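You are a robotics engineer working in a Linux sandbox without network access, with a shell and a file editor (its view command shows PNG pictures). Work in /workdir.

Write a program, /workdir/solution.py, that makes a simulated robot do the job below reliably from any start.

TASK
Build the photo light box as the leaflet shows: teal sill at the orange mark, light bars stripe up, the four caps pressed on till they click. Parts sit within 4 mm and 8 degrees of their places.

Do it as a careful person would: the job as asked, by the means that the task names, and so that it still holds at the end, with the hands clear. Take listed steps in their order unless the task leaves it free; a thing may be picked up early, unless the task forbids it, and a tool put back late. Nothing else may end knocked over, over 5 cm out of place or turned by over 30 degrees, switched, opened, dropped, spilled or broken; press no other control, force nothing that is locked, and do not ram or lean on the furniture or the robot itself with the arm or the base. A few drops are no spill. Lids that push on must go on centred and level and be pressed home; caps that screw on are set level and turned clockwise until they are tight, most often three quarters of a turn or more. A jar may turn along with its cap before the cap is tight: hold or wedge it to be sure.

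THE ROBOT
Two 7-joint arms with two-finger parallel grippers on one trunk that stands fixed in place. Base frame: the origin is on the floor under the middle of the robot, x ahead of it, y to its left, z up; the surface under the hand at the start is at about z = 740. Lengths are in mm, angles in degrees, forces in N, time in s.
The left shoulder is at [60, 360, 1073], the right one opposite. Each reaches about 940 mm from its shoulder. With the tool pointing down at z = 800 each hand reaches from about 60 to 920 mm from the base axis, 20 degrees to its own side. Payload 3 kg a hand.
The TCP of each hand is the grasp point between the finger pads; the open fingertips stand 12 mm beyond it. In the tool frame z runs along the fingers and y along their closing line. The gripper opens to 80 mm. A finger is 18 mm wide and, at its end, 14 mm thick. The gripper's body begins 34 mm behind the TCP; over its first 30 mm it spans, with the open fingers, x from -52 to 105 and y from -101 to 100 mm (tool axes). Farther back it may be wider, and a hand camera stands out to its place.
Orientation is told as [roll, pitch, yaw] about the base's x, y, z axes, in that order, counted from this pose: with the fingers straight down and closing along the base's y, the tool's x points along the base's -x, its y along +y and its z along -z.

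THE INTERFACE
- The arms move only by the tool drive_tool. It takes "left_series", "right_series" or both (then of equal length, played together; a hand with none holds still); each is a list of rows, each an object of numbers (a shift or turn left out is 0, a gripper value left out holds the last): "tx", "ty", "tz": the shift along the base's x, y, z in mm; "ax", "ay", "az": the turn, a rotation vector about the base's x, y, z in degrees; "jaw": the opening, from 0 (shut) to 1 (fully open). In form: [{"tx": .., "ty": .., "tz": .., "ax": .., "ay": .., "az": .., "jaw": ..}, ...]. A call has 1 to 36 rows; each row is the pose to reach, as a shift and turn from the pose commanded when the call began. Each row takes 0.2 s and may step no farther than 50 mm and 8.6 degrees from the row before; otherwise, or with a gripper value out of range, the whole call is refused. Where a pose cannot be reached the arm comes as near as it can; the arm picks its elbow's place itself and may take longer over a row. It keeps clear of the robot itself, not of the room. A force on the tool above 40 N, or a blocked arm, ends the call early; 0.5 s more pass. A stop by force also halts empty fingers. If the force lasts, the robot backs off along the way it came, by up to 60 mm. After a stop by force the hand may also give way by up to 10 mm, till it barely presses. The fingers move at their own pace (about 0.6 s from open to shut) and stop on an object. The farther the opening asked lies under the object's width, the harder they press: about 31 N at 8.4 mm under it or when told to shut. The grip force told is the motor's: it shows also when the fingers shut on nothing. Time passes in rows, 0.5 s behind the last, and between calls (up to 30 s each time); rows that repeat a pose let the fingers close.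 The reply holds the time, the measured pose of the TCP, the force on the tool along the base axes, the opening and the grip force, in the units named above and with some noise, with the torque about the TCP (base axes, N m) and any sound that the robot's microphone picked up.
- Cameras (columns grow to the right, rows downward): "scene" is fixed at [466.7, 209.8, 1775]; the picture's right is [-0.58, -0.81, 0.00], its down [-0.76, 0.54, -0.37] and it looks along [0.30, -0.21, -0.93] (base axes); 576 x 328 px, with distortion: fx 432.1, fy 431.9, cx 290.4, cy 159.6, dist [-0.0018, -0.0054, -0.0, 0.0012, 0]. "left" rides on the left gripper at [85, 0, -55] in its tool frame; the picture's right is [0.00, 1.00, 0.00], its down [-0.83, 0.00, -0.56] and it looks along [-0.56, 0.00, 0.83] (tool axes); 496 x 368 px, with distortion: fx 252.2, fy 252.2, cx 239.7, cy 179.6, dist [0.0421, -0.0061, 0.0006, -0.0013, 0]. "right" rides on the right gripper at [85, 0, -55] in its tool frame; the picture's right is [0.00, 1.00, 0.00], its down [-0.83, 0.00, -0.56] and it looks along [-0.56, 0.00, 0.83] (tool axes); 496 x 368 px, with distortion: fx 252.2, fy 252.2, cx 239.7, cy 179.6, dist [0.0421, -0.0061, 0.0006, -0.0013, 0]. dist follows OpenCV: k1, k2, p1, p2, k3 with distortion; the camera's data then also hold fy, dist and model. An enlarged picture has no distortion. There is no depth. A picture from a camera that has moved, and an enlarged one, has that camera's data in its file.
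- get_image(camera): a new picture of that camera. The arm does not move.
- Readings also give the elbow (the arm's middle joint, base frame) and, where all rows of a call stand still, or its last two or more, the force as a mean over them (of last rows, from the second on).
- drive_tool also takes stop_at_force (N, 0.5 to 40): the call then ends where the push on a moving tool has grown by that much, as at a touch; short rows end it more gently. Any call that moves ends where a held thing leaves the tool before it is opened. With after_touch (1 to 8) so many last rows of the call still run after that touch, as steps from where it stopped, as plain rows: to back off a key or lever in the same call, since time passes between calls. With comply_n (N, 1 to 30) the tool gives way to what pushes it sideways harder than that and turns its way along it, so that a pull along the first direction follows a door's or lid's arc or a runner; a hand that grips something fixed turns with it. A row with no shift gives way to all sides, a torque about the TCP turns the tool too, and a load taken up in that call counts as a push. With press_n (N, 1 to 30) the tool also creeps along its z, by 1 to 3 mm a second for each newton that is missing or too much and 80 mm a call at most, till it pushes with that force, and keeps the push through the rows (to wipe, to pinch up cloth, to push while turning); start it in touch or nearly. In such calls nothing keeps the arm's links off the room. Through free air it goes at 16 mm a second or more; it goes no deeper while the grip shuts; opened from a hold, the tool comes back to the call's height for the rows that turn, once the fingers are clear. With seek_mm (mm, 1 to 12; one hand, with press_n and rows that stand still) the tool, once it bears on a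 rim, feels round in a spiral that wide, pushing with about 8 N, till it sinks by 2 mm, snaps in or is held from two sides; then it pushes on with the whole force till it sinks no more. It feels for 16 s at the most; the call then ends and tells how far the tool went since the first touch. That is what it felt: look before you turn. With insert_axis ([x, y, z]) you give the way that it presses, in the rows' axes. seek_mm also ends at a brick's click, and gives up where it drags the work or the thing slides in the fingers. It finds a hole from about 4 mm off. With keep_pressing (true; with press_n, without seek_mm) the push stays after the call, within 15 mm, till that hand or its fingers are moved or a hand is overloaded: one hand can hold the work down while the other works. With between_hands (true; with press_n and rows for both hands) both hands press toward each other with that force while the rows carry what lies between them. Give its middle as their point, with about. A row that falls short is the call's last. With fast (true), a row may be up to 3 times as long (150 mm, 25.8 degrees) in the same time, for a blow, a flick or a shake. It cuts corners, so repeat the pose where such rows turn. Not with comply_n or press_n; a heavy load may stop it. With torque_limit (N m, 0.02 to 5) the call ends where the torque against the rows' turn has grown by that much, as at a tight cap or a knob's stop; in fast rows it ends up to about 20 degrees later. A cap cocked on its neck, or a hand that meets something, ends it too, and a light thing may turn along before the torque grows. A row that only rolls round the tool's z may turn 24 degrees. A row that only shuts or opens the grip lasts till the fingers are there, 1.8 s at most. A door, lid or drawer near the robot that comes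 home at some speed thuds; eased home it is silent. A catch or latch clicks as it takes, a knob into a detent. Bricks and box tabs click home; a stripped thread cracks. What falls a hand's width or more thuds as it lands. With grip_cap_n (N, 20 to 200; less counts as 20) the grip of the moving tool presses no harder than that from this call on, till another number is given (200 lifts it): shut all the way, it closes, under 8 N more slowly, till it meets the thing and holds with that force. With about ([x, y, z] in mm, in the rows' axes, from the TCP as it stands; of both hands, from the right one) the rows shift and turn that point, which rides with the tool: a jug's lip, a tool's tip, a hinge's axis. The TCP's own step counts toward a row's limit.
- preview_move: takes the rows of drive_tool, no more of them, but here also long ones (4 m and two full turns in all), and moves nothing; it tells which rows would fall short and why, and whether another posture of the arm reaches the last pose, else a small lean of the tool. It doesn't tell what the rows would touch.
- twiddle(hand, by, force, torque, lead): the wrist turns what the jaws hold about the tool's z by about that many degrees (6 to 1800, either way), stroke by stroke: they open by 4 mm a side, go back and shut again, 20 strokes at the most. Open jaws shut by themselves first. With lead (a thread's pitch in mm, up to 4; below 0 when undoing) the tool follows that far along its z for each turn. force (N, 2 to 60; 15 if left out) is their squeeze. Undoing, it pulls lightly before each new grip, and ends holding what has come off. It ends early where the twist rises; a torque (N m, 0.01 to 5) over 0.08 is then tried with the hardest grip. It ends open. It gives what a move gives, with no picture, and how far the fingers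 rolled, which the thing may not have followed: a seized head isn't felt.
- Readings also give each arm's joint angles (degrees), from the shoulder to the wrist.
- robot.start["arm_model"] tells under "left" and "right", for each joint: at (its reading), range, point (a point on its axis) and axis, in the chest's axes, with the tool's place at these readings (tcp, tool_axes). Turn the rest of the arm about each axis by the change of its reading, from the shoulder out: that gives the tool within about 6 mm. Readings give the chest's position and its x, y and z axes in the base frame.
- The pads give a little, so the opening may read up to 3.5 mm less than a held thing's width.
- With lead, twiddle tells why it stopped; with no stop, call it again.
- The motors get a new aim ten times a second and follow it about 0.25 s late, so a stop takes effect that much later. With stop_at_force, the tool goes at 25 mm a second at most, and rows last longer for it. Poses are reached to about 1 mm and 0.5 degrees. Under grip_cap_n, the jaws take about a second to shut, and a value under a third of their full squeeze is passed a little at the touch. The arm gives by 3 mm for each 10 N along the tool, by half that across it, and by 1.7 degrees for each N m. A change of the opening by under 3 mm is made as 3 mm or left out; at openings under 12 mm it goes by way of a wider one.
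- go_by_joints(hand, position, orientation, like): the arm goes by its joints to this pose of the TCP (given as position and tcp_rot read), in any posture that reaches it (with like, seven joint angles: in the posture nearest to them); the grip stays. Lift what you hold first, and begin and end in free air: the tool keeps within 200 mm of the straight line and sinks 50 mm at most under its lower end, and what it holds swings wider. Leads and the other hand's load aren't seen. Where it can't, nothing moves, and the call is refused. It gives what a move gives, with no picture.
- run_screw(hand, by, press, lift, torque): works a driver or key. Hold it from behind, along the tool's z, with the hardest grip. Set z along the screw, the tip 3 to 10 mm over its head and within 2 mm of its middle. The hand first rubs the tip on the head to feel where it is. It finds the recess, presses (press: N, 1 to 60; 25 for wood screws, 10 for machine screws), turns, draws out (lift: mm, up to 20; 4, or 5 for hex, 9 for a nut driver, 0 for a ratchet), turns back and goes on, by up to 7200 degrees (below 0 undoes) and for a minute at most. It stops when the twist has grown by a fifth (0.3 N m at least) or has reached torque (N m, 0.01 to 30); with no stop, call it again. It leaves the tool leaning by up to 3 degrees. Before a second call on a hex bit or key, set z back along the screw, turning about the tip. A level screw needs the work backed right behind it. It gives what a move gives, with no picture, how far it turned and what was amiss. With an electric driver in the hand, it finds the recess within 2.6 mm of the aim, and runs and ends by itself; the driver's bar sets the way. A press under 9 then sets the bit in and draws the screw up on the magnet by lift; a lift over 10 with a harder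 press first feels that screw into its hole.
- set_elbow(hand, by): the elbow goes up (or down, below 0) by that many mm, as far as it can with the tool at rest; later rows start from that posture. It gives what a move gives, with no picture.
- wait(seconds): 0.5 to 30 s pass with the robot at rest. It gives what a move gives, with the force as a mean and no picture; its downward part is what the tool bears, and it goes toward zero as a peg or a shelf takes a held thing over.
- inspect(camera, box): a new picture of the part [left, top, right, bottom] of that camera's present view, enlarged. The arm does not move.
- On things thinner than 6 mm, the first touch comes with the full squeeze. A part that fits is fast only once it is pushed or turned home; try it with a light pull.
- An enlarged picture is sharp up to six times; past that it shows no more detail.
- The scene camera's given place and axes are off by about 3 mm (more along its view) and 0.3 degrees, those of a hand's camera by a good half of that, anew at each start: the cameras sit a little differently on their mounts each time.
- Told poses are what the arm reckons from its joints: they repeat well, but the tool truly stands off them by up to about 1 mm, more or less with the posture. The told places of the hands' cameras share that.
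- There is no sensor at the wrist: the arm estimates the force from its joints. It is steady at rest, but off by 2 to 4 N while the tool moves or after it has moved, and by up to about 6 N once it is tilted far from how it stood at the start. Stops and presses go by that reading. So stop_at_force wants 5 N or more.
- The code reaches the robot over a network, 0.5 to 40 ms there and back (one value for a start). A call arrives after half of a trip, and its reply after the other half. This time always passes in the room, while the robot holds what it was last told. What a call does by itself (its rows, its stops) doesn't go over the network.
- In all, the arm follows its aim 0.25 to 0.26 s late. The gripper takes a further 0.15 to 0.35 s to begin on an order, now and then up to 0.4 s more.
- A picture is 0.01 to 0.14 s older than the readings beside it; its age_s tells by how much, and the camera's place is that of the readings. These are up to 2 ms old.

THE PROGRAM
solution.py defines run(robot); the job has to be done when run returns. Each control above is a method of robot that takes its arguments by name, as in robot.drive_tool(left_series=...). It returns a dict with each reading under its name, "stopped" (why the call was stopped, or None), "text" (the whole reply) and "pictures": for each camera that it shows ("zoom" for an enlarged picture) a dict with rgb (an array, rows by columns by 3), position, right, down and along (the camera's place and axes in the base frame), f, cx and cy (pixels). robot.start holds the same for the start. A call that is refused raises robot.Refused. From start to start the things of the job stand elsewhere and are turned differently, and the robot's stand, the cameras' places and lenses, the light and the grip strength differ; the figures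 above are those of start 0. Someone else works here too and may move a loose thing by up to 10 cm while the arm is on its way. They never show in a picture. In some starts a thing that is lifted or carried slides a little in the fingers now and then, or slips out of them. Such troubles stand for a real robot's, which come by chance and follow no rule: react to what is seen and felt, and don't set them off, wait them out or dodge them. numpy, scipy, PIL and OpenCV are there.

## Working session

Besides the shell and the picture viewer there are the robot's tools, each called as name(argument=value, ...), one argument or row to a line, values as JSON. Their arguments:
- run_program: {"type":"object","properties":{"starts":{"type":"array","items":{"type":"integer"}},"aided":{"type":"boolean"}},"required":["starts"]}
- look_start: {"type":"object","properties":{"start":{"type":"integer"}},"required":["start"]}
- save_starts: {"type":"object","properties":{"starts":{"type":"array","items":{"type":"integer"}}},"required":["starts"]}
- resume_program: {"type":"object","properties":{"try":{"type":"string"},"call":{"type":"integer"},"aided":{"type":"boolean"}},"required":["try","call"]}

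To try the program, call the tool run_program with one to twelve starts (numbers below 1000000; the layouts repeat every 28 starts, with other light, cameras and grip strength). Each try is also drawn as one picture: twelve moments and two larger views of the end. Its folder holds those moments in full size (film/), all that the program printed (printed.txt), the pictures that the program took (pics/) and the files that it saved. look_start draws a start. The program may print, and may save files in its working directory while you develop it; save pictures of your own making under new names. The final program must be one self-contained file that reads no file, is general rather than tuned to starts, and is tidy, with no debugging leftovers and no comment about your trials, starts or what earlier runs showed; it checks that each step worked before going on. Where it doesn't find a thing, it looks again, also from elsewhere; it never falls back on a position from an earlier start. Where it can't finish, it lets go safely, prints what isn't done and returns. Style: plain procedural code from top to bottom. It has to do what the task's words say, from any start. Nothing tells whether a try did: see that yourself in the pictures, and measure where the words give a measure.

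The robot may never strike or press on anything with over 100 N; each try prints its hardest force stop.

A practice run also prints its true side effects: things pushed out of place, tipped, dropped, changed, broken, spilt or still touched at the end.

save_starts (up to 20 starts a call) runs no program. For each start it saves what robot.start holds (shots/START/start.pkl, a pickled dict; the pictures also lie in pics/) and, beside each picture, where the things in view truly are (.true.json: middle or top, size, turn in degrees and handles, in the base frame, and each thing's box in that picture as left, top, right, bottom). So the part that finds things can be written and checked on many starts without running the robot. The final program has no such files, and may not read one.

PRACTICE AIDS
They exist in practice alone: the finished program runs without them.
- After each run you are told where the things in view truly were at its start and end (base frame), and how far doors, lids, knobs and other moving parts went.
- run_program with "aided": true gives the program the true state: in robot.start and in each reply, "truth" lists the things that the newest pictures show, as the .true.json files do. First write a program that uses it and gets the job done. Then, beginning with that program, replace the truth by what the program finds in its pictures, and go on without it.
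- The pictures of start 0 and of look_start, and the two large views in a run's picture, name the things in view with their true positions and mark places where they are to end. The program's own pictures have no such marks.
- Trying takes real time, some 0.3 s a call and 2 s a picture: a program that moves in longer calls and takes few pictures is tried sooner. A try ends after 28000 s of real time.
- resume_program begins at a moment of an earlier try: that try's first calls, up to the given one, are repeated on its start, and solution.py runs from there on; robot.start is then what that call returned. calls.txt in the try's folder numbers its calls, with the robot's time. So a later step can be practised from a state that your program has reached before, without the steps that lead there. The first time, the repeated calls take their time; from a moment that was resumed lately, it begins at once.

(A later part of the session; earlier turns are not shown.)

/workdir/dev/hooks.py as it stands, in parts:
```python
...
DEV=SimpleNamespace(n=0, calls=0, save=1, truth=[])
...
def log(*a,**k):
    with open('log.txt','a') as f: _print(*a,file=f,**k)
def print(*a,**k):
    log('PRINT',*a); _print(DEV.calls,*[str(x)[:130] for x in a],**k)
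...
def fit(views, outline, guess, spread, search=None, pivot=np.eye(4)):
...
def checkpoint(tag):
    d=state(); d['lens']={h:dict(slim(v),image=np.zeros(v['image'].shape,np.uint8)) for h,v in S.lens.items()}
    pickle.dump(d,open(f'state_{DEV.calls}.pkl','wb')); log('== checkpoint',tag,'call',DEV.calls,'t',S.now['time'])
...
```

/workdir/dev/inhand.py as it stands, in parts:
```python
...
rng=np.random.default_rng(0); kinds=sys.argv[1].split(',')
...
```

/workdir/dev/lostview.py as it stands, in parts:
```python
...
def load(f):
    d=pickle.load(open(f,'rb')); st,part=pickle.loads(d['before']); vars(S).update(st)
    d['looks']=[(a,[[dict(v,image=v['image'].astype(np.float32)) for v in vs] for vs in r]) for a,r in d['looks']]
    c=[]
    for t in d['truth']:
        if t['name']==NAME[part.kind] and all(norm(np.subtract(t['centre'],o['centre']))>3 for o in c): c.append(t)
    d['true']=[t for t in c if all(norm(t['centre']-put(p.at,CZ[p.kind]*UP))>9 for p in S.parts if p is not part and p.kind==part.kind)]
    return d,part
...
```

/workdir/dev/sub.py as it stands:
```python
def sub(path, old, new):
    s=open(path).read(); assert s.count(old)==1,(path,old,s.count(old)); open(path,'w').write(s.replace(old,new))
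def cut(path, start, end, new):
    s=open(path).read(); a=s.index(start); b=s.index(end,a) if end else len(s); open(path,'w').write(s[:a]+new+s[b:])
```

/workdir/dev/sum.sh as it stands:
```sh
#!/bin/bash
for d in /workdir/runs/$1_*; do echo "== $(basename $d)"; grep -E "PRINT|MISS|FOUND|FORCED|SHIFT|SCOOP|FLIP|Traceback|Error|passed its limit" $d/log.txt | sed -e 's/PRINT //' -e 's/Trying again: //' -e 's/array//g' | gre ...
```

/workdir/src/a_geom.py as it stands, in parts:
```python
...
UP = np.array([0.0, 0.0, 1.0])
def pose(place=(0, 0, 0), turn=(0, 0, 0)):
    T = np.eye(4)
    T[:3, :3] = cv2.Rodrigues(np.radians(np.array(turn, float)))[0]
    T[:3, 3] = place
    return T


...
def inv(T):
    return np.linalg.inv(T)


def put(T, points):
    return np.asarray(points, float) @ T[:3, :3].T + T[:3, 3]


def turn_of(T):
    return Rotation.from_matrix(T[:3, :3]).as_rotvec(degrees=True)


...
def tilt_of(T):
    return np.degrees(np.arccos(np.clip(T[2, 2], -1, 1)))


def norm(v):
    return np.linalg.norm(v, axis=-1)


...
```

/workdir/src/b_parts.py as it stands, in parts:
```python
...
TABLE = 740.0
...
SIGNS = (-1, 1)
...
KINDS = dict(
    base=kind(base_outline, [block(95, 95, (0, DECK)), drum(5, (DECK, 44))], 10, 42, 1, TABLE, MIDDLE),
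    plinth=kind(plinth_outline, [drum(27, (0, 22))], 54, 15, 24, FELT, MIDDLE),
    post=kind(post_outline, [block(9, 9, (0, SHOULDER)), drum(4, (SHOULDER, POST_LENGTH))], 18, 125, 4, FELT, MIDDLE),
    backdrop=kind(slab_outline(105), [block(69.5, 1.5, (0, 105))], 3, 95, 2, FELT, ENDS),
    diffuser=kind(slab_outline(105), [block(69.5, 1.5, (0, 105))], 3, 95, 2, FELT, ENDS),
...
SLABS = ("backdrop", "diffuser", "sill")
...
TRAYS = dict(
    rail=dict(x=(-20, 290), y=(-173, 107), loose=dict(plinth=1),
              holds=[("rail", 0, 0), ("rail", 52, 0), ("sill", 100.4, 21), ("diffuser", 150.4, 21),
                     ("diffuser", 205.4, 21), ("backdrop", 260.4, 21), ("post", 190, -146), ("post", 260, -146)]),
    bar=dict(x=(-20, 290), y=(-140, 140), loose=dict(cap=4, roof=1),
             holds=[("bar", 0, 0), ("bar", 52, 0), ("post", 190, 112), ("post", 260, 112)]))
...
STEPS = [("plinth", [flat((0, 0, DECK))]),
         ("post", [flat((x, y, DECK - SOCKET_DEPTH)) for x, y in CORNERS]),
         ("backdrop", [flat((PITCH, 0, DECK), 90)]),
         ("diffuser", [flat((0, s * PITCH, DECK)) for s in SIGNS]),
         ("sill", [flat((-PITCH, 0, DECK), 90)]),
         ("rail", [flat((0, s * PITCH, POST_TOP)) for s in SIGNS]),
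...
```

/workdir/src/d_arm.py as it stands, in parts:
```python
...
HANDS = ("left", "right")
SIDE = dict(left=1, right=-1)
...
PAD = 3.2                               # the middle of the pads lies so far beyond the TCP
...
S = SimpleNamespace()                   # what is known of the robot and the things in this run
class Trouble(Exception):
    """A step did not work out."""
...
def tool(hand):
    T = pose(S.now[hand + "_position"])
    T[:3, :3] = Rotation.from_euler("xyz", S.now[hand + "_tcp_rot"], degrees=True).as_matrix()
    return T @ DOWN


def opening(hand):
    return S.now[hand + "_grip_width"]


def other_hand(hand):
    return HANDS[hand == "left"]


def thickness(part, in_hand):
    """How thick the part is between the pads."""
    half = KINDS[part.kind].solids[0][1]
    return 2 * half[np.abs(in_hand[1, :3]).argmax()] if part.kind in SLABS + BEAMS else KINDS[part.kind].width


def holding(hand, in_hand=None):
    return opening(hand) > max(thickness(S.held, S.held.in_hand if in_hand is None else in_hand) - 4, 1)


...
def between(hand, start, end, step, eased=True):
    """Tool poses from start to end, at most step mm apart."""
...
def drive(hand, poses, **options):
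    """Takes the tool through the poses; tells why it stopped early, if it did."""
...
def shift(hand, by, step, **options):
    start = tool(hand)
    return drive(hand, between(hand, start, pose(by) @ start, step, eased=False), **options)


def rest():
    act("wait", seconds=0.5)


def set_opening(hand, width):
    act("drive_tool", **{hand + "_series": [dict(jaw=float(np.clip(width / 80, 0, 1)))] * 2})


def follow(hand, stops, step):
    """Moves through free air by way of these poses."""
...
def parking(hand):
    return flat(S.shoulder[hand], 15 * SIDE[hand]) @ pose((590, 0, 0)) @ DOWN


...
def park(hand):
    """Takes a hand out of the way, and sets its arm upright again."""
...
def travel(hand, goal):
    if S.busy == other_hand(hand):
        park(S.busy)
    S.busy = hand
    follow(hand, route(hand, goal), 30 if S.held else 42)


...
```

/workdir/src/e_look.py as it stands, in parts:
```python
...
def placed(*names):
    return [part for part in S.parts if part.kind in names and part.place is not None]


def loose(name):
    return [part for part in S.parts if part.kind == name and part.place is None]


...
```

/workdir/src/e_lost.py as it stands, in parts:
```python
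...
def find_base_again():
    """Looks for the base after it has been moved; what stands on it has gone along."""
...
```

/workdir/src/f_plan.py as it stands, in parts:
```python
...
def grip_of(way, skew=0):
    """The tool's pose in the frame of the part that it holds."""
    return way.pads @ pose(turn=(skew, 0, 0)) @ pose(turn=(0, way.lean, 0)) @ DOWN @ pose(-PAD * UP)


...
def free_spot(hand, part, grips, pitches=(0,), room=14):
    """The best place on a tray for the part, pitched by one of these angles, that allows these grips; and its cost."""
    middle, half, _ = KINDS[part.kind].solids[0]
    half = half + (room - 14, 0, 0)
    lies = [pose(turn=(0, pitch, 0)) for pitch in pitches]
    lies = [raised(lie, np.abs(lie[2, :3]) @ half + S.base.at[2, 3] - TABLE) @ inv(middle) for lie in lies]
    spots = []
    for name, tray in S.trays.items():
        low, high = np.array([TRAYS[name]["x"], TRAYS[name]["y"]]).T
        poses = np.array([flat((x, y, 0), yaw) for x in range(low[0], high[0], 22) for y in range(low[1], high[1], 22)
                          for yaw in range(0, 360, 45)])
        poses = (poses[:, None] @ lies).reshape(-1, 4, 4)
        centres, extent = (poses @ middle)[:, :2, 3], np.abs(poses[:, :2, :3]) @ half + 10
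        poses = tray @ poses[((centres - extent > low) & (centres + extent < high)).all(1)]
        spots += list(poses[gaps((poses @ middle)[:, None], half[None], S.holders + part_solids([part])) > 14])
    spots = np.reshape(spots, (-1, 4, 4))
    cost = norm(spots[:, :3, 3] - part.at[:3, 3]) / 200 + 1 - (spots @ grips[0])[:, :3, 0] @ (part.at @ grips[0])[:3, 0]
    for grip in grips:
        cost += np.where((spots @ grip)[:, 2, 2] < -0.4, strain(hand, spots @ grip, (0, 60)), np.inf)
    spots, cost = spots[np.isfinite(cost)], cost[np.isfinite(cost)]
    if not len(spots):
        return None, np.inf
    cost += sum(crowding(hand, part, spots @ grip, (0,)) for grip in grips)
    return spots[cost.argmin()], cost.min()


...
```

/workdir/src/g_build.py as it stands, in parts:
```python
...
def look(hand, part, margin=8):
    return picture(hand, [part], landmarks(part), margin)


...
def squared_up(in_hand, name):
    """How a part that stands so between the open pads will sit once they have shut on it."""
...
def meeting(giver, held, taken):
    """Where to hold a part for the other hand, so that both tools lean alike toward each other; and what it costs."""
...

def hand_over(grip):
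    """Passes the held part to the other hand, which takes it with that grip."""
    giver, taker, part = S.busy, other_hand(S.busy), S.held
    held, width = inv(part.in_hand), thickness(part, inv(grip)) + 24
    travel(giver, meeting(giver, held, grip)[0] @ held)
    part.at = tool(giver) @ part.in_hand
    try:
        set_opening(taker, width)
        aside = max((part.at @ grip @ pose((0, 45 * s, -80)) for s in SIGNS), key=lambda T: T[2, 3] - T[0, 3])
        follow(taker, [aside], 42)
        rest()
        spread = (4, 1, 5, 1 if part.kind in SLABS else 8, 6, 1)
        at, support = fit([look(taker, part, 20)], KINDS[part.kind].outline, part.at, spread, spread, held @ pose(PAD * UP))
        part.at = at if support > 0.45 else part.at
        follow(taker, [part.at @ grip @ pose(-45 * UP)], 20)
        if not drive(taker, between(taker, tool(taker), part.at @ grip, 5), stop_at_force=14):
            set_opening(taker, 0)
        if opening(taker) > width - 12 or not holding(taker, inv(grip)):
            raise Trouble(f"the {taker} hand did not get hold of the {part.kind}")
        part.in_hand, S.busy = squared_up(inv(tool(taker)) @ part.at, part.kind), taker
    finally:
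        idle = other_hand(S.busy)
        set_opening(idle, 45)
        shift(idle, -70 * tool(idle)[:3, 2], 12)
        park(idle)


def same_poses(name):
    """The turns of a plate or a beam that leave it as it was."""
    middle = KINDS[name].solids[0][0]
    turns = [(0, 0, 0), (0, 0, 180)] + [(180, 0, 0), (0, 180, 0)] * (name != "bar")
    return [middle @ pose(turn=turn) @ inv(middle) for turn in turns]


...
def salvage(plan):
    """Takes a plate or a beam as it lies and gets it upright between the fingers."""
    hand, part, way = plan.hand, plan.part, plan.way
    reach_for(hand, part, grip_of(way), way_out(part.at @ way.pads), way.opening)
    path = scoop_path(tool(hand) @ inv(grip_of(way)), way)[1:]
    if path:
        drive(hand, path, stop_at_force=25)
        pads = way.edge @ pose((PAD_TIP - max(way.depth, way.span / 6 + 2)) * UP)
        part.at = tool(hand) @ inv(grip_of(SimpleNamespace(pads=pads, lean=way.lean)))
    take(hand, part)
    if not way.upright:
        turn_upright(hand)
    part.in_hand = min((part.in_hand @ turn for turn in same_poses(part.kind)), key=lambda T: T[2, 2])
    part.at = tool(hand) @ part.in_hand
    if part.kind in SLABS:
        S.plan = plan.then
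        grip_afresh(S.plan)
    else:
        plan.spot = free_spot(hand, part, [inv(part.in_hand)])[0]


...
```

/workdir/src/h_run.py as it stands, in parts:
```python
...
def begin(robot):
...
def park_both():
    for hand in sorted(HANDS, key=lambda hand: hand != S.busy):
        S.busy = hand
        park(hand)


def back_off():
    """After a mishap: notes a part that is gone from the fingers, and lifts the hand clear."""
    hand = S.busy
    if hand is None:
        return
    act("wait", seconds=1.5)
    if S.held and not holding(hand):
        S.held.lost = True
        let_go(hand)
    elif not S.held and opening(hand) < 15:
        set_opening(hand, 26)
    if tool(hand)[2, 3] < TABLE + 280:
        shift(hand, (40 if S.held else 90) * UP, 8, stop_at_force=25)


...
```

```bash
cd /workdir && cat > /tmp/e1.py <<'E'
exec(open('/workdir/dev/sub.py').read())
g='/workdir/src/g_build.py'; h='/workdir/src/h_run.py'; f='/workdir/src/f_plan.py'
cut(g,'def hand_over','def same_poses','''def withdraw(hand):
    set_opening(hand, 45)
    shift(hand, -70 * tool(hand)[:3, 2], 12)
    park(hand)


def hand_over(grip):
    """Passes the held part to the other hand, which takes it with that grip."""
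    giver, taker, part = S.busy, other_hand(S.busy), S.held
    held, width = inv(part.in_hand), thickness(part, inv(grip)) + 24
    travel(giver, meeting(giver, held, grip)[0] @ held)
    part.at = tool(giver) @ part.in_hand
    set_opening(taker, width)
    follow(taker, [max((part.at @ grip @ pose((0, 45 * s, -80)) for s in SIGNS), key=lambda T: T[2, 3] - T[0, 3])], 42)
    rest()
    spread = (4, 1, 5, 1 if part.kind in SLABS else 8, 6, 1)
    pivot = pose(put(held, PAD * UP), turn_of(part.in_hand.T))
    at, support = fit([look(taker, part, 20)], KINDS[part.kind].outline, part.at, spread, spread, pivot)
    part.at = at if support > 0.45 else part.at
    follow(taker, [part.at @ grip @ pose(-45 * UP)], 20)
    if not drive(taker, between(taker, tool(taker), part.at @ grip, 5), stop_at_force=14):
        set_opening(taker, 0)
    if opening(taker) > width - 12 or not holding(taker, inv(grip)):
        raise Trouble(f"the {taker} hand did not get hold of the {part.kind}")
    part.in_hand, S.busy = squared_up(inv(tool(taker)) @ part.at, part.kind), taker
    withdraw(giver)


''')
sub(g,'''    pivot = pose(put(held, PAD * UP), turn_of(part.in_hand.T))
    at, support = fit([look(taker, part, 20)], KINDS[part.kind].outline, part.at, spread, spread, pivot)
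''','''    at, support = fit([look(taker, part, 20)], KINDS[part.kind].outline, part.at, spread, spread, held @ pose(PAD * UP))
''')
sub(g,'''        plan.spot = free_spot(hand, part, [inv(part.in_hand)])[0]''','''        plan.spot = free_spot(hand, part, [inv(part.in_hand)])[0]''')
sub(f,'''        return None, np.inf''','''        return part.origin, np.inf''')
sub(h,'''    if tool(hand)[2, 3] < TABLE + 280:''','''    if norm((tool(other_hand(hand)) - parking(other_hand(hand)))[:3, 3]) > 30:
        withdraw(other_hand(hand))
    if tool(hand)[2, 3] < TABLE + 280:''')
E
python3 /tmp/e1.py
cat >> dev/hooks.py <<'E'
_salvage=salvage
def salvage(plan):
    w=plan.way; T=plan.part.at@grip_of(w)
    log('GRAB',plan.part.kind,plan.hand,f'cost {plan.cost:.0f} skew {w.skew} lean {w.lean} depth {w.depth} span {w.span} upright {w.upright} open {w.opening:.0f} tooltilt {180-tilt_of(T):.0f} edge',(plan.part.at@w.edge)[:3,3],'call',DEV.calls); _salvage(plan); log('SALVAGED',DEV.calls)
_hand_over=hand_over
def hand_over(grip):
    log('HANDOVER',S.busy,DEV.calls); _hand_over(grip); log('  handed',opening(S.busy))
_choose=choose
def choose(parts,place):
    t=time.time()
    try: return _choose(parts,place)
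    finally:
        if time.time()-t>5: log(f'  choose took {time.time()-t:.0f}s')
E
cat > dev/force.py <<'E'
DEV.arm=None; DEV.rng=None; DEV.times={}; DEV.odds={}; DEV.seed=0; DEV.rows=(2,16)
_act2=act
def act(name,**a):
    key=S.busy and S.busy+'_series'
    if DEV.arm is not None and name=='drive_tool' and S.held and list(a)==[key] and len(a[key])>3 and 'tx' in a[key][0]:
        rows=a[key]; k=DEV.arm
        if k>=len(rows): DEV.arm-=len(rows); return _act2(name,**a)
        DEV.arm=None; rows=rows[:k+2]
        for r in rows[max(k-3,0):]: r['jaw']=min(1,(KINDS[S.held.kind].width+6)/80)
        _act2(name,**{key:rows}); log('FORCED DROP',S.held.kind,k,DEV.calls)
        return _act2(name,**{key:[dict(jaw=0)]*2})
    return _act2(name,**a)
_seat2=seat
def seat(plan):
    if DEV.rng is None: DEV.rng=np.random.default_rng(int(abs(S.base.at[0,3]*1000))%100000+DEV.seed)
    p=plan.part
    if getattr(p,'dropped',0)<DEV.times.get(p.kind,1) and DEV.rng.random()<DEV.odds.get(p.kind,0):
        p.dropped=getattr(p,'dropped',0)+1; DEV.arm=int(DEV.rng.integers(*DEV.rows))
    try: _seat2(plan)
    finally: DEV.arm=None
E
cat > dev/x9.py <<'E'
DEV.save=1; DEV.odds=dict(backdrop=1,diffuser=1,sill=1,rail=0.8,bar=0.8); DEV.last='bar'
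def job(robot):
    begin(robot); persist(park_both); persist(survey)
    for hand in S.hands: persist(calibrate,hand)
    for name in TRAYS: persist(take_stock,name)
    for name,places in STEPS:
        for place in sorted(places,key=lambda place:-norm((S.base.at@place)[:2,3])):
            try: persist(install,name,place)
            except Trouble as t:
                print('GAVE UP',name,t); checkpoint('gave up')
                if name in('post','rail','bar') or S.held: return
        if name==DEV.last: break
    park_both(); print('END')
def persist(step,*arguments):
    stuck=0
    for S.attempt in range(5):
        try:
            if S.attempt: back_off()
            if S.base and S.base.lost: find_base_again()
            return step(*arguments)
        except Trouble as trouble:
            log('PRINT again',trouble); last=trouble; stuck+='no hand' in str(trouble)
            if stuck: break
    raise last
E
sed -i 's/SCOOP|FLIP/GRAB|SALVAGED|HANDOVER|handed|took/; s/cut -c1-130/cut -c1-150/' dev/sum.sh
cat > dev/grab_test.py <<'E'
exec(open('/workdir/dev/errs.py').read().split('def truths')[0])
import time
def show(plan):
    if not np.isfinite(plan.cost): return 'none'
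    w=plan.way; T=plan.part.at@grip_of(w)
    return f'{plan.action.__name__} {plan.hand} cost {plan.cost:.0f} lean {w.lean} '+(f'skew {w.skew} depth {w.depth} span {w.span} upright {w.upright} open {w.opening:.0f}' if hasattr(w,'depth') else '')+f' tooltilt {180-tilt_of(T):.0f}'
def load_state(f):
    vars(S).update(pickle.load(open(f,'rb'))); S.now={}; S.busy=None
    for h in HANDS:
        T=parking(h); S.now[h+'_position']=T[:3,3]; S.now[h+'_tcp_rot']=[0,0,15*SIDE[h]]; S.now[h+'_grip_width']=80
if __name__=='__main__':
  for f in sys.argv[1:]:
    load_state(f)
    name,places=next((n,p) for n,p in STEPS if len(placed(n))<len(p) and any(q.spread[0]==3 for q in loose(n)))
    part=[q for q in loose(name) if q.spread[0]==3][0]; place=sorted(places,key=lambda place:-norm((S.base.at@place)[:2,3]))[len(placed(name))]
    t=time.time()
    try: r=show(choose([part],place))
    except Trouble as e: r=str(e)
    print(f,name,f'tilt {tilt_of(part.at):.0f}',r,f'{time.time()-t:.0f}s',flush=True)
E
export OMP_NUM_THREADS=1; python3 dev/grab_test.py runs/022_start32/state_471.pkl $(grep -h "checkpoint found" runs/022_start38/log.txt | head -1 | awk '{print "runs/022_start38/state_"$6".pkl"}') $(grep -h "checkpoint found" runs/022_start44/log.txt | head -1 | awk '{print "runs/022_start44/state_"$6".pkl"}'); grep "checkpoint found rail" runs/021_start6/log.txt runs/022_start44/log.txt runs/022_start38/log.txt| head -8
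```

```text
runs/022_start32/state_471.pkl sill tilt 52 salvage left cost 25 lean 0 skew -50 depth 12 span 28.0 upright True open 28 tooltilt 2 4s
runs/022_start38/state_425.pkl sill tilt 41 salvage left cost 23 lean 0 skew 30 depth 12 span 28.0 upright True open 21 tooltilt 11 5s
runs/022_start44/state_406.pkl rail tilt 23 salvage left cost 13 lean 0 skew -20 depth 7 span 0.0 upright True open 36 tooltilt 3 3s
runs/021_start6/log.txt:== checkpoint found rail call 971 t 1685.2
runs/021_start6/log.txt:== checkpoint found rail call 1023 t 1755.0
runs/021_start6/log.txt:== checkpoint found rail call 1051 t 1787.8
runs/021_start6/log.txt:== checkpoint found rail call 1079 t 1822.6
runs/022_start44/log.txt:== checkpoint found rail call 406 t 589.1
runs/022_start44/log.txt:== checkpoint found rail call 434 t 626.0
runs/022_start44/log.txt:== checkpoint found rail call 462 t 663.3
runs/022_start44/log.txt:== checkpoint found rail call 490 t 699.7
```

```bash
cd /workdir; wc -l src/*.py; ls dev runs | head -100; cat dev/build.sh
```

```text
  116 src/a_geom.py
  167 src/b_parts.py
  137 src/c_fit.py
  249 src/d_arm.py
  316 src/e_look.py
  209 src/e_lost.py
  238 src/f_plan.py
  471 src/g_build.py
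   96 src/h_run.py
 1999 total
dev:
bias.py
build.sh
bundle.py
callpics.py
corner.py
corr.pkl
drops.py
dropview.py
errs.py
fm.py
force.py
grab_test.py
hooks.py
inhand.py
lost_test.py
lostview.py
lt2.py
lt3.py
mini.py
mont.py
pics.py
plan_test.py
recal.py
resume.txt
rim.py
shape.py
shift_test.py
slides.py
src_bak1
src_bak2
sub.py
sum.sh
t1.py
t2.py
t3.py
t4.py
t5.py
t6.py
t7.py
t8.py
top_test.py
topview.py
vis0.py
x1.py
x2.py
x3.py
x4.py
x5.py
x6.py
x7.py
x8.py
x9.py

runs:
002_start0
013_start0
013_start1
013_start2
013_start3
013_start4
013_start5
013_start6
013_start9
014_start0
014_start1
014_start10
014_start11
014_start12
014_start13
014_start14
014_start15
014_start16
014_start4
014_start6
014_start8
016_start0
016_start1
016_start10
016_start12
016_start2
016_start3
016_start4
016_start6
016_start8
016_start9
017_start16
017_start17
017_start18
017_start4
017_start5
017_start6
017_start7
017_start9
018_start5
019_start5
020_start7
021_start0
021_start1
021_start10
#!/bin/bash
cd /workdir; cat src/*.py > solution.py
for f in "$@"; do cat $f >> solution.py; done
python3 -c "import runpy;assert 'run' in runpy.run_path('solution.py');print('built')"
python3 -m pyflakes solution.py 2>/dev/null | grep -v "redefinition\|imported but" | head
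```

```bash
cd /workdir; cat src/a_geom.py src/b_parts.py
```

```text
from itertools import product
from types import SimpleNamespace

import cv2
import numpy as np
from scipy.optimize import least_squares
from scipy.spatial.transform import Rotation

# ---------------------------------------------------------------- poses and solids
# A pose is a 4 x 4 matrix. A solid is (pose of its middle, half sizes, whether it is round).

UP = np.array([0.0, 0.0, 1.0])


def pose(place=(0, 0, 0), turn=(0, 0, 0)):
    T = np.eye(4)
    T[:3, :3] = cv2.Rodrigues(np.radians(np.array(turn, float)))[0]
    T[:3, 3] = place
    return T


def flat(place, yaw=0.0):
    return pose(place, (0, 0, yaw))


def raised(T, height, way=UP):
    T = np.array(T)
    T[..., :3, 3] += height * way
    return T


def inv(T):
    return np.linalg.inv(T)


def put(T, points):
    return np.asarray(points, float) @ T[:3, :3].T + T[:3, 3]


def turn_of(T):
    return Rotation.from_matrix(T[:3, :3]).as_rotvec(degrees=True)


def yaw_of(T):
    return np.degrees(np.arctan2(T[1, 0], T[0, 0]))


def tilt_of(T):
    return np.degrees(np.arccos(np.clip(T[2, 2], -1, 1)))


def norm(v):
    return np.linalg.norm(v, axis=-1)


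def unit(v):
    return v / np.maximum(norm(v), 1e-9)[..., None]


def dot(a, b):
    return (a * b).sum(-1, keepdims=True)


def wrap(angle):
    return (angle + 180) % 360 - 180


def block(x, y, z):
    """A box from its three ranges; a single number stands for a range about zero."""
    ends = np.array([(-r, r) if np.isscalar(r) else sorted(r) for r in (x, y, z)], float)
    return pose(ends.mean(1)), (ends[:, 1] - ends[:, 0]) / 2, False


def drum(radius, z):
    return block(radius, radius, z)[:2] + (True,)


def moved(T, solids):
    return [(T @ at, half, is_round) for at, half, is_round in solids]


def gaps(poses, halves, solids):
    """For each set of boxes (poses: sets x boxes x 4 x 4), its least gap to the solids, up to 30 mm."""
    least = np.full(len(poses), 30.0)
    if not solids:
        return least
    others, sizes = np.array([s[0] for s in solids]), np.array([s[1] for s in solids])
    extent = np.einsum("pbij,bj->pbi", np.abs(poses[..., :3, :3]), halves)[:, :, None]
    extent = extent + np.einsum("sij,sj->si", np.abs(others[:, :3, :3]), sizes)
    apart = poses[:, :, None, :3, 3] - others[:, :3, 3]
    p, b, s = np.nonzero((np.abs(apart) - extent).max(-1) < 30)
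    mine, theirs = poses[p, b, :3, :3].transpose(0, 2, 1), others[s, :3, :3].transpose(0, 2, 1)
    axes = np.concatenate([mine, theirs, np.cross(mine[:, :, None], theirs[:, None]).reshape(-1, 9, 3)], 1)
    axes = axes / np.maximum(norm(axes), 1e-3)[..., None]
    gap = np.abs(axes @ apart[p, b, s][..., None]) - np.abs(axes @ mine.transpose(0, 2, 1)) @ halves[b][..., None]
    gap -= np.abs(axes @ theirs.transpose(0, 2, 1)) @ sizes[s][..., None]
    np.minimum.at(least, p, gap[..., 0].max(1, initial=-99))
    return least


def hidden(eye, points, solids, grow):
    """Which of the points lie behind one of the solids, grown by that much."""
    out = np.zeros(len(points), bool)
    for at, half, is_round in solids:
        start = (eye - at[:3, 3]) @ at[:3, :3]
        way = (points - eye) @ at[:3, :3] + 1e-9
        ends = np.stack([(-half - grow - start) / way, (half + grow - start) / way])
        enter, leave = ends.min(0).max(1), ends.max(0).min(1)
        if is_round:
            a, b = (way[:, :2] ** 2).sum(1), way[:, :2] @ start[:2]
            root = np.sqrt(np.maximum(b * b - a * (start[:2] @ start[:2] - (half[0] + grow) ** 2), 0))
            enter, leave = np.maximum(enter, (-b - root) / a), np.minimum(leave, (-b + root) / a)
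        out |= np.maximum(enter, 0) < np.minimum(leave, 1)
    return out


# ---------------------------------------------------------------- the kit
# Each part has its origin in the middle of its underside, z up and x along its length. An outline gives,
# for an eye in that frame, rows of (edge point, edge direction) and the solids that may hide them.

TABLE = 740.0
FELT = TABLE + 8
DECK = 32.0             # the top of the base
PITCH = 75.0            # from the middle of the base to a socket, along each side
SHOULDER = 131.7        # the length of a post without its pin
POST_LENGTH = 159.0
SOCKET_DEPTH = 26.0
POST_TOP = DECK - SOCKET_DEPTH + SHOULDER
SIGNS = (-1, 1)


def line(a, b, count):
    a, b = np.array(a, float), np.array(b, float)
    return np.c_[a + (b - a) * (np.arange(count)[:, None] + 0.5) / count, np.tile(unit(b - a), (count, 1))]


def rectangle(x, y, z, counts, trim, middle=(0, 0)):
    rows = np.vstack([line((trim - x, s * y, z), (x - trim, s * y, z), counts[0]) for s in SIGNS]
                     + [line((s * x, trim - y, z), (s * x, y - trim, z), counts[1]) for s in SIGNS])
    return rows + np.r_[middle, 0, 0, 0, 0]


def ring(radius, z, count, x=0.0):
    t = np.arange(count) * 2 * np.pi / count
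    return np.c_[x + radius * np.cos(t), radius * np.sin(t), np.full(count, z), -np.sin(t), np.cos(t), 0 * t]


def flanks(radius, z, count, eye):
    """The two lines along which the eye sees an upright cylinder end."""
    angles = np.arctan2(eye[1], eye[0]) + np.arccos(radius / max(norm(eye[:2]), radius)) * np.array(SIGNS)
    return np.vstack([line((x, y, z[0]), (x, y, z[1]), count)
                      for x, y in zip(radius * np.cos(angles), radius * np.sin(angles))])


def all_round(rows):
    return np.vstack([np.c_[put(T, rows[:, :3]), put(T, rows[:, 3:])]
                      for T in (flat((0, 0, 0), yaw) for yaw in (0, 90, 180, 270))])


def fixed(rows, solids=()):
    return lambda eye: (np.vstack(rows), solids)


def facing(rim, eye):
    """Which points of a rectangle about the origin lie over a side that the eye sees."""
    return dot(rim[:, :2] * (1 - np.abs(rim[:, 3:5])), eye[:2] - rim[:, :2])[:, 0] > 0


SOCKET_EDGES = rectangle(9.5, 9.5, DECK, (8, 8), 1.2, (PITCH, PITCH))
BASE_EDGES = [all_round(SOCKET_EDGES), line((-87.1, -48, DECK), (-87.1, 48, DECK), 20),
              *(line((-93.5, s * 49.75, DECK), (-88, s * 49.75, DECK), 3) for s in SIGNS)]
POST_EDGES = all_round(np.vstack(
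    [line((9, 9, 3), (9, 9, SHOULDER - 2), 30), line((4.5, -1.8, SHOULDER), (4.5, 1.8, SHOULDER), 3)]
    + [rows for s in SIGNS for rows in (line((9, s * 2.3, 3), (9, s * 2.3, SHOULDER - 2), 16),
                                        line((9, s * 2.8, SHOULDER), (9, s * 8.5, SHOULDER), 5),
                                        line((5, s * 2.3, SHOULDER), (8.5, s * 2.3, SHOULDER), 3),
                                        line((9, s * 2.8, 0), (9, s * 8.5, 0), 6))]))
POST_BODY = [block((i * 2.3, i * 9), (j * 2.3, j * 9), (0, SHOULDER)) for i in SIGNS for j in SIGNS] + [
    block(4.5, 4.5, (0, SHOULDER)), drum(4, (SHOULDER, POST_LENGTH - 2.3))]


def base_outline(eye):
    rim = rectangle(95, 95, DECK, (36, 36), 9)
    return np.vstack(BASE_EDGES + [rim[~facing(rim, eye)]]), ()


def pin_outline(eye):
    return np.vstack([ring(1.75, POST_LENGTH, 8), ring(4, POST_LENGTH - 2.3, 20),
                      flanks(4, (SHOULDER + 2, POST_LENGTH - 3), 9, eye)]), POST_BODY


def post_outline(eye):
    return np.vstack([POST_EDGES, pin_outline(eye)[0]]), POST_BODY


def round_outline(radius, top_radius, foot, rim, top, hole=4.5):
    return lambda eye: (np.vstack([ring(top_radius, top, 36), ring(radius, rim, 36), ring(radius, foot, 36),
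                                   ring(hole, foot, 24), flanks(radius, (foot + 1, rim - 1), 6, eye)]),
                        [drum(radius, (foot, rim))])


def slab_outline(height):
    return fixed([rectangle(69.45, 1.5, z, (24, 30), 0.4) for z in (0, height)]
                 + [line((i * 69.45, j * 1.5, 1), (i * 69.45, j * 1.5, height - 1), 14) for i in SIGNS for j in SIGNS],
                 [block(69.45, 1.5, (0, height))])


def beam_outline(height, above=(), below=()):
    """The edges of the face that the eye sees, with the marks on it; from the side, also the other face's near edge."""
    def outline(eye):
        z, marks = (height, above) if eye[2] > height / 2 else (0, below)
        rows = [rectangle(87, 11, z, (36, 8), 4), ring(4.7, z, 20, PITCH), ring(4.7, z, 20, -PITCH), *marks]
        if abs(eye[1]) > 1.5 * abs(eye[2]):
            rows.append(line((-83, 11 * np.sign(eye[1]), height - z), (83, 11 * np.sign(eye[1]), height - z), 36))
        return np.vstack(rows), ()
    return outline


def plinth_outline(eye):
    return np.vstack([ring(24, 22, 48), ring(26, 22, 48), ring(27, 0, 48), flanks(27, (1, 20), 6, eye)]), [drum(26.8, (0, 21))]


def roof_outline(eye):
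    rows, knob = round_outline(11, 9.1, 14, 23.7, 26)(eye)
    rim = rectangle(84, 62, 8, (30, 24), 2)
    rim[facing(rim, eye), 2] = 5
    return np.vstack([rim, rows[36:]]), knob


def kind(outline, solids, width, grip_height, turns, rest, tips):
    """width and grip_height: where the pads take it; turns: how many turns about z look alike;
    rest: its height on the tray; tips: its points that have to meet something."""
    return SimpleNamespace(outline=outline, solids=solids, width=width, grip_height=grip_height, turns=turns,
                           rest=rest, tips=np.array(tips, float))


MIDDLE, ENDS, HOLES = [(0, 0, 0)], [(-69.5, 0, 0), (69.5, 0, 0)], [(-PITCH, 0, 0), (PITCH, 0, 0)]
KINDS = dict(
    base=kind(base_outline, [block(95, 95, (0, DECK)), drum(5, (DECK, 44))], 10, 42, 1, TABLE, MIDDLE),
    plinth=kind(plinth_outline, [drum(27, (0, 22))], 54, 15, 24, FELT, MIDDLE),
    post=kind(post_outline, [block(9, 9, (0, SHOULDER)), drum(4, (SHOULDER, POST_LENGTH))], 18, 125, 4, FELT, MIDDLE),
    backdrop=kind(slab_outline(105), [block(69.5, 1.5, (0, 105))], 3, 95, 2, FELT, ENDS),
    diffuser=kind(slab_outline(105), [block(69.5, 1.5, (0, 105))], 3, 95, 2, FELT, ENDS),
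    sill=kind(slab_outline(28), [block(69.5, 1.5, (0, 28))], 3, 19, 2, FELT, ENDS),
    rail=kind(beam_outline(8), [block(87, 11, (0, 8))], 22, 4, 2, FELT + 8, HOLES),
    bar=kind(beam_outline(10, [rectangle(40.1, 3, 10, (16, 4), 0.7)], [rectangle(58, 6, 0, (20, 4), 0.7)]),
             [block(87, 11, (0, 10))], 22, 5, 2, FELT + 8, HOLES),
    cap=kind(round_outline(9, 7, 0.2, 12, 14), [drum(9, (0, 14))], 18, 10, 24, FELT, MIDDLE),
    roof=kind(roof_outline, [block(84, 62, (5, 8)), drum(11, (8, 26))], 22, 20, 2, FELT,
              [(-84, 0, 0), (84, 0, 0)]))
SLABS = ("backdrop", "diffuser", "sill")
BEAMS = ("rail", "bar")

# The two trays, each named for the parts in its first two rests. x runs from the first rest to the back.
TRAYS = dict(
    rail=dict(x=(-20, 290), y=(-173, 107), loose=dict(plinth=1),
              holds=[("rail", 0, 0), ("rail", 52, 0), ("sill", 100.4, 21), ("diffuser", 150.4, 21),
                     ("diffuser", 205.4, 21), ("backdrop", 260.4, 21), ("post", 190, -146), ("post", 260, -146)]),
    bar=dict(x=(-20, 290), y=(-140, 140), loose=dict(cap=4, roof=1),
             holds=[("bar", 0, 0), ("bar", 52, 0), ("post", 190, 112), ("post", 260, 112)]))


def holder_solids(name):
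    if name == "post":
        return [block(15, 15, (0, 17))]
    if name in SLABS:
        return [block((s * 38, s * 53), 8, (0, 11)) for s in SIGNS]
    return [block((s * 38, s * 54), 10, (0, 8)) for s in SIGNS]


# The leaflet's steps: each kind of part and its places. The base's x runs from the orange mark to the back.
CORNERS = [(i * PITCH, j * PITCH) for i in SIGNS for j in SIGNS]
STEPS = [("plinth", [flat((0, 0, DECK))]),
         ("post", [flat((x, y, DECK - SOCKET_DEPTH)) for x, y in CORNERS]),
         ("backdrop", [flat((PITCH, 0, DECK), 90)]),
         ("diffuser", [flat((0, s * PITCH, DECK)) for s in SIGNS]),
         ("sill", [flat((-PITCH, 0, DECK), 90)]),
         ("rail", [flat((0, s * PITCH, POST_TOP)) for s in SIGNS]),
         ("bar", [flat((s * PITCH, 0, POST_TOP + 8), 90) for s in SIGNS]),
         ("cap", [flat((x, y, POST_TOP + 18)) for x, y in CORNERS]),
         ("roof", [flat((0, 0, POST_TOP + 3), 90)])]
```

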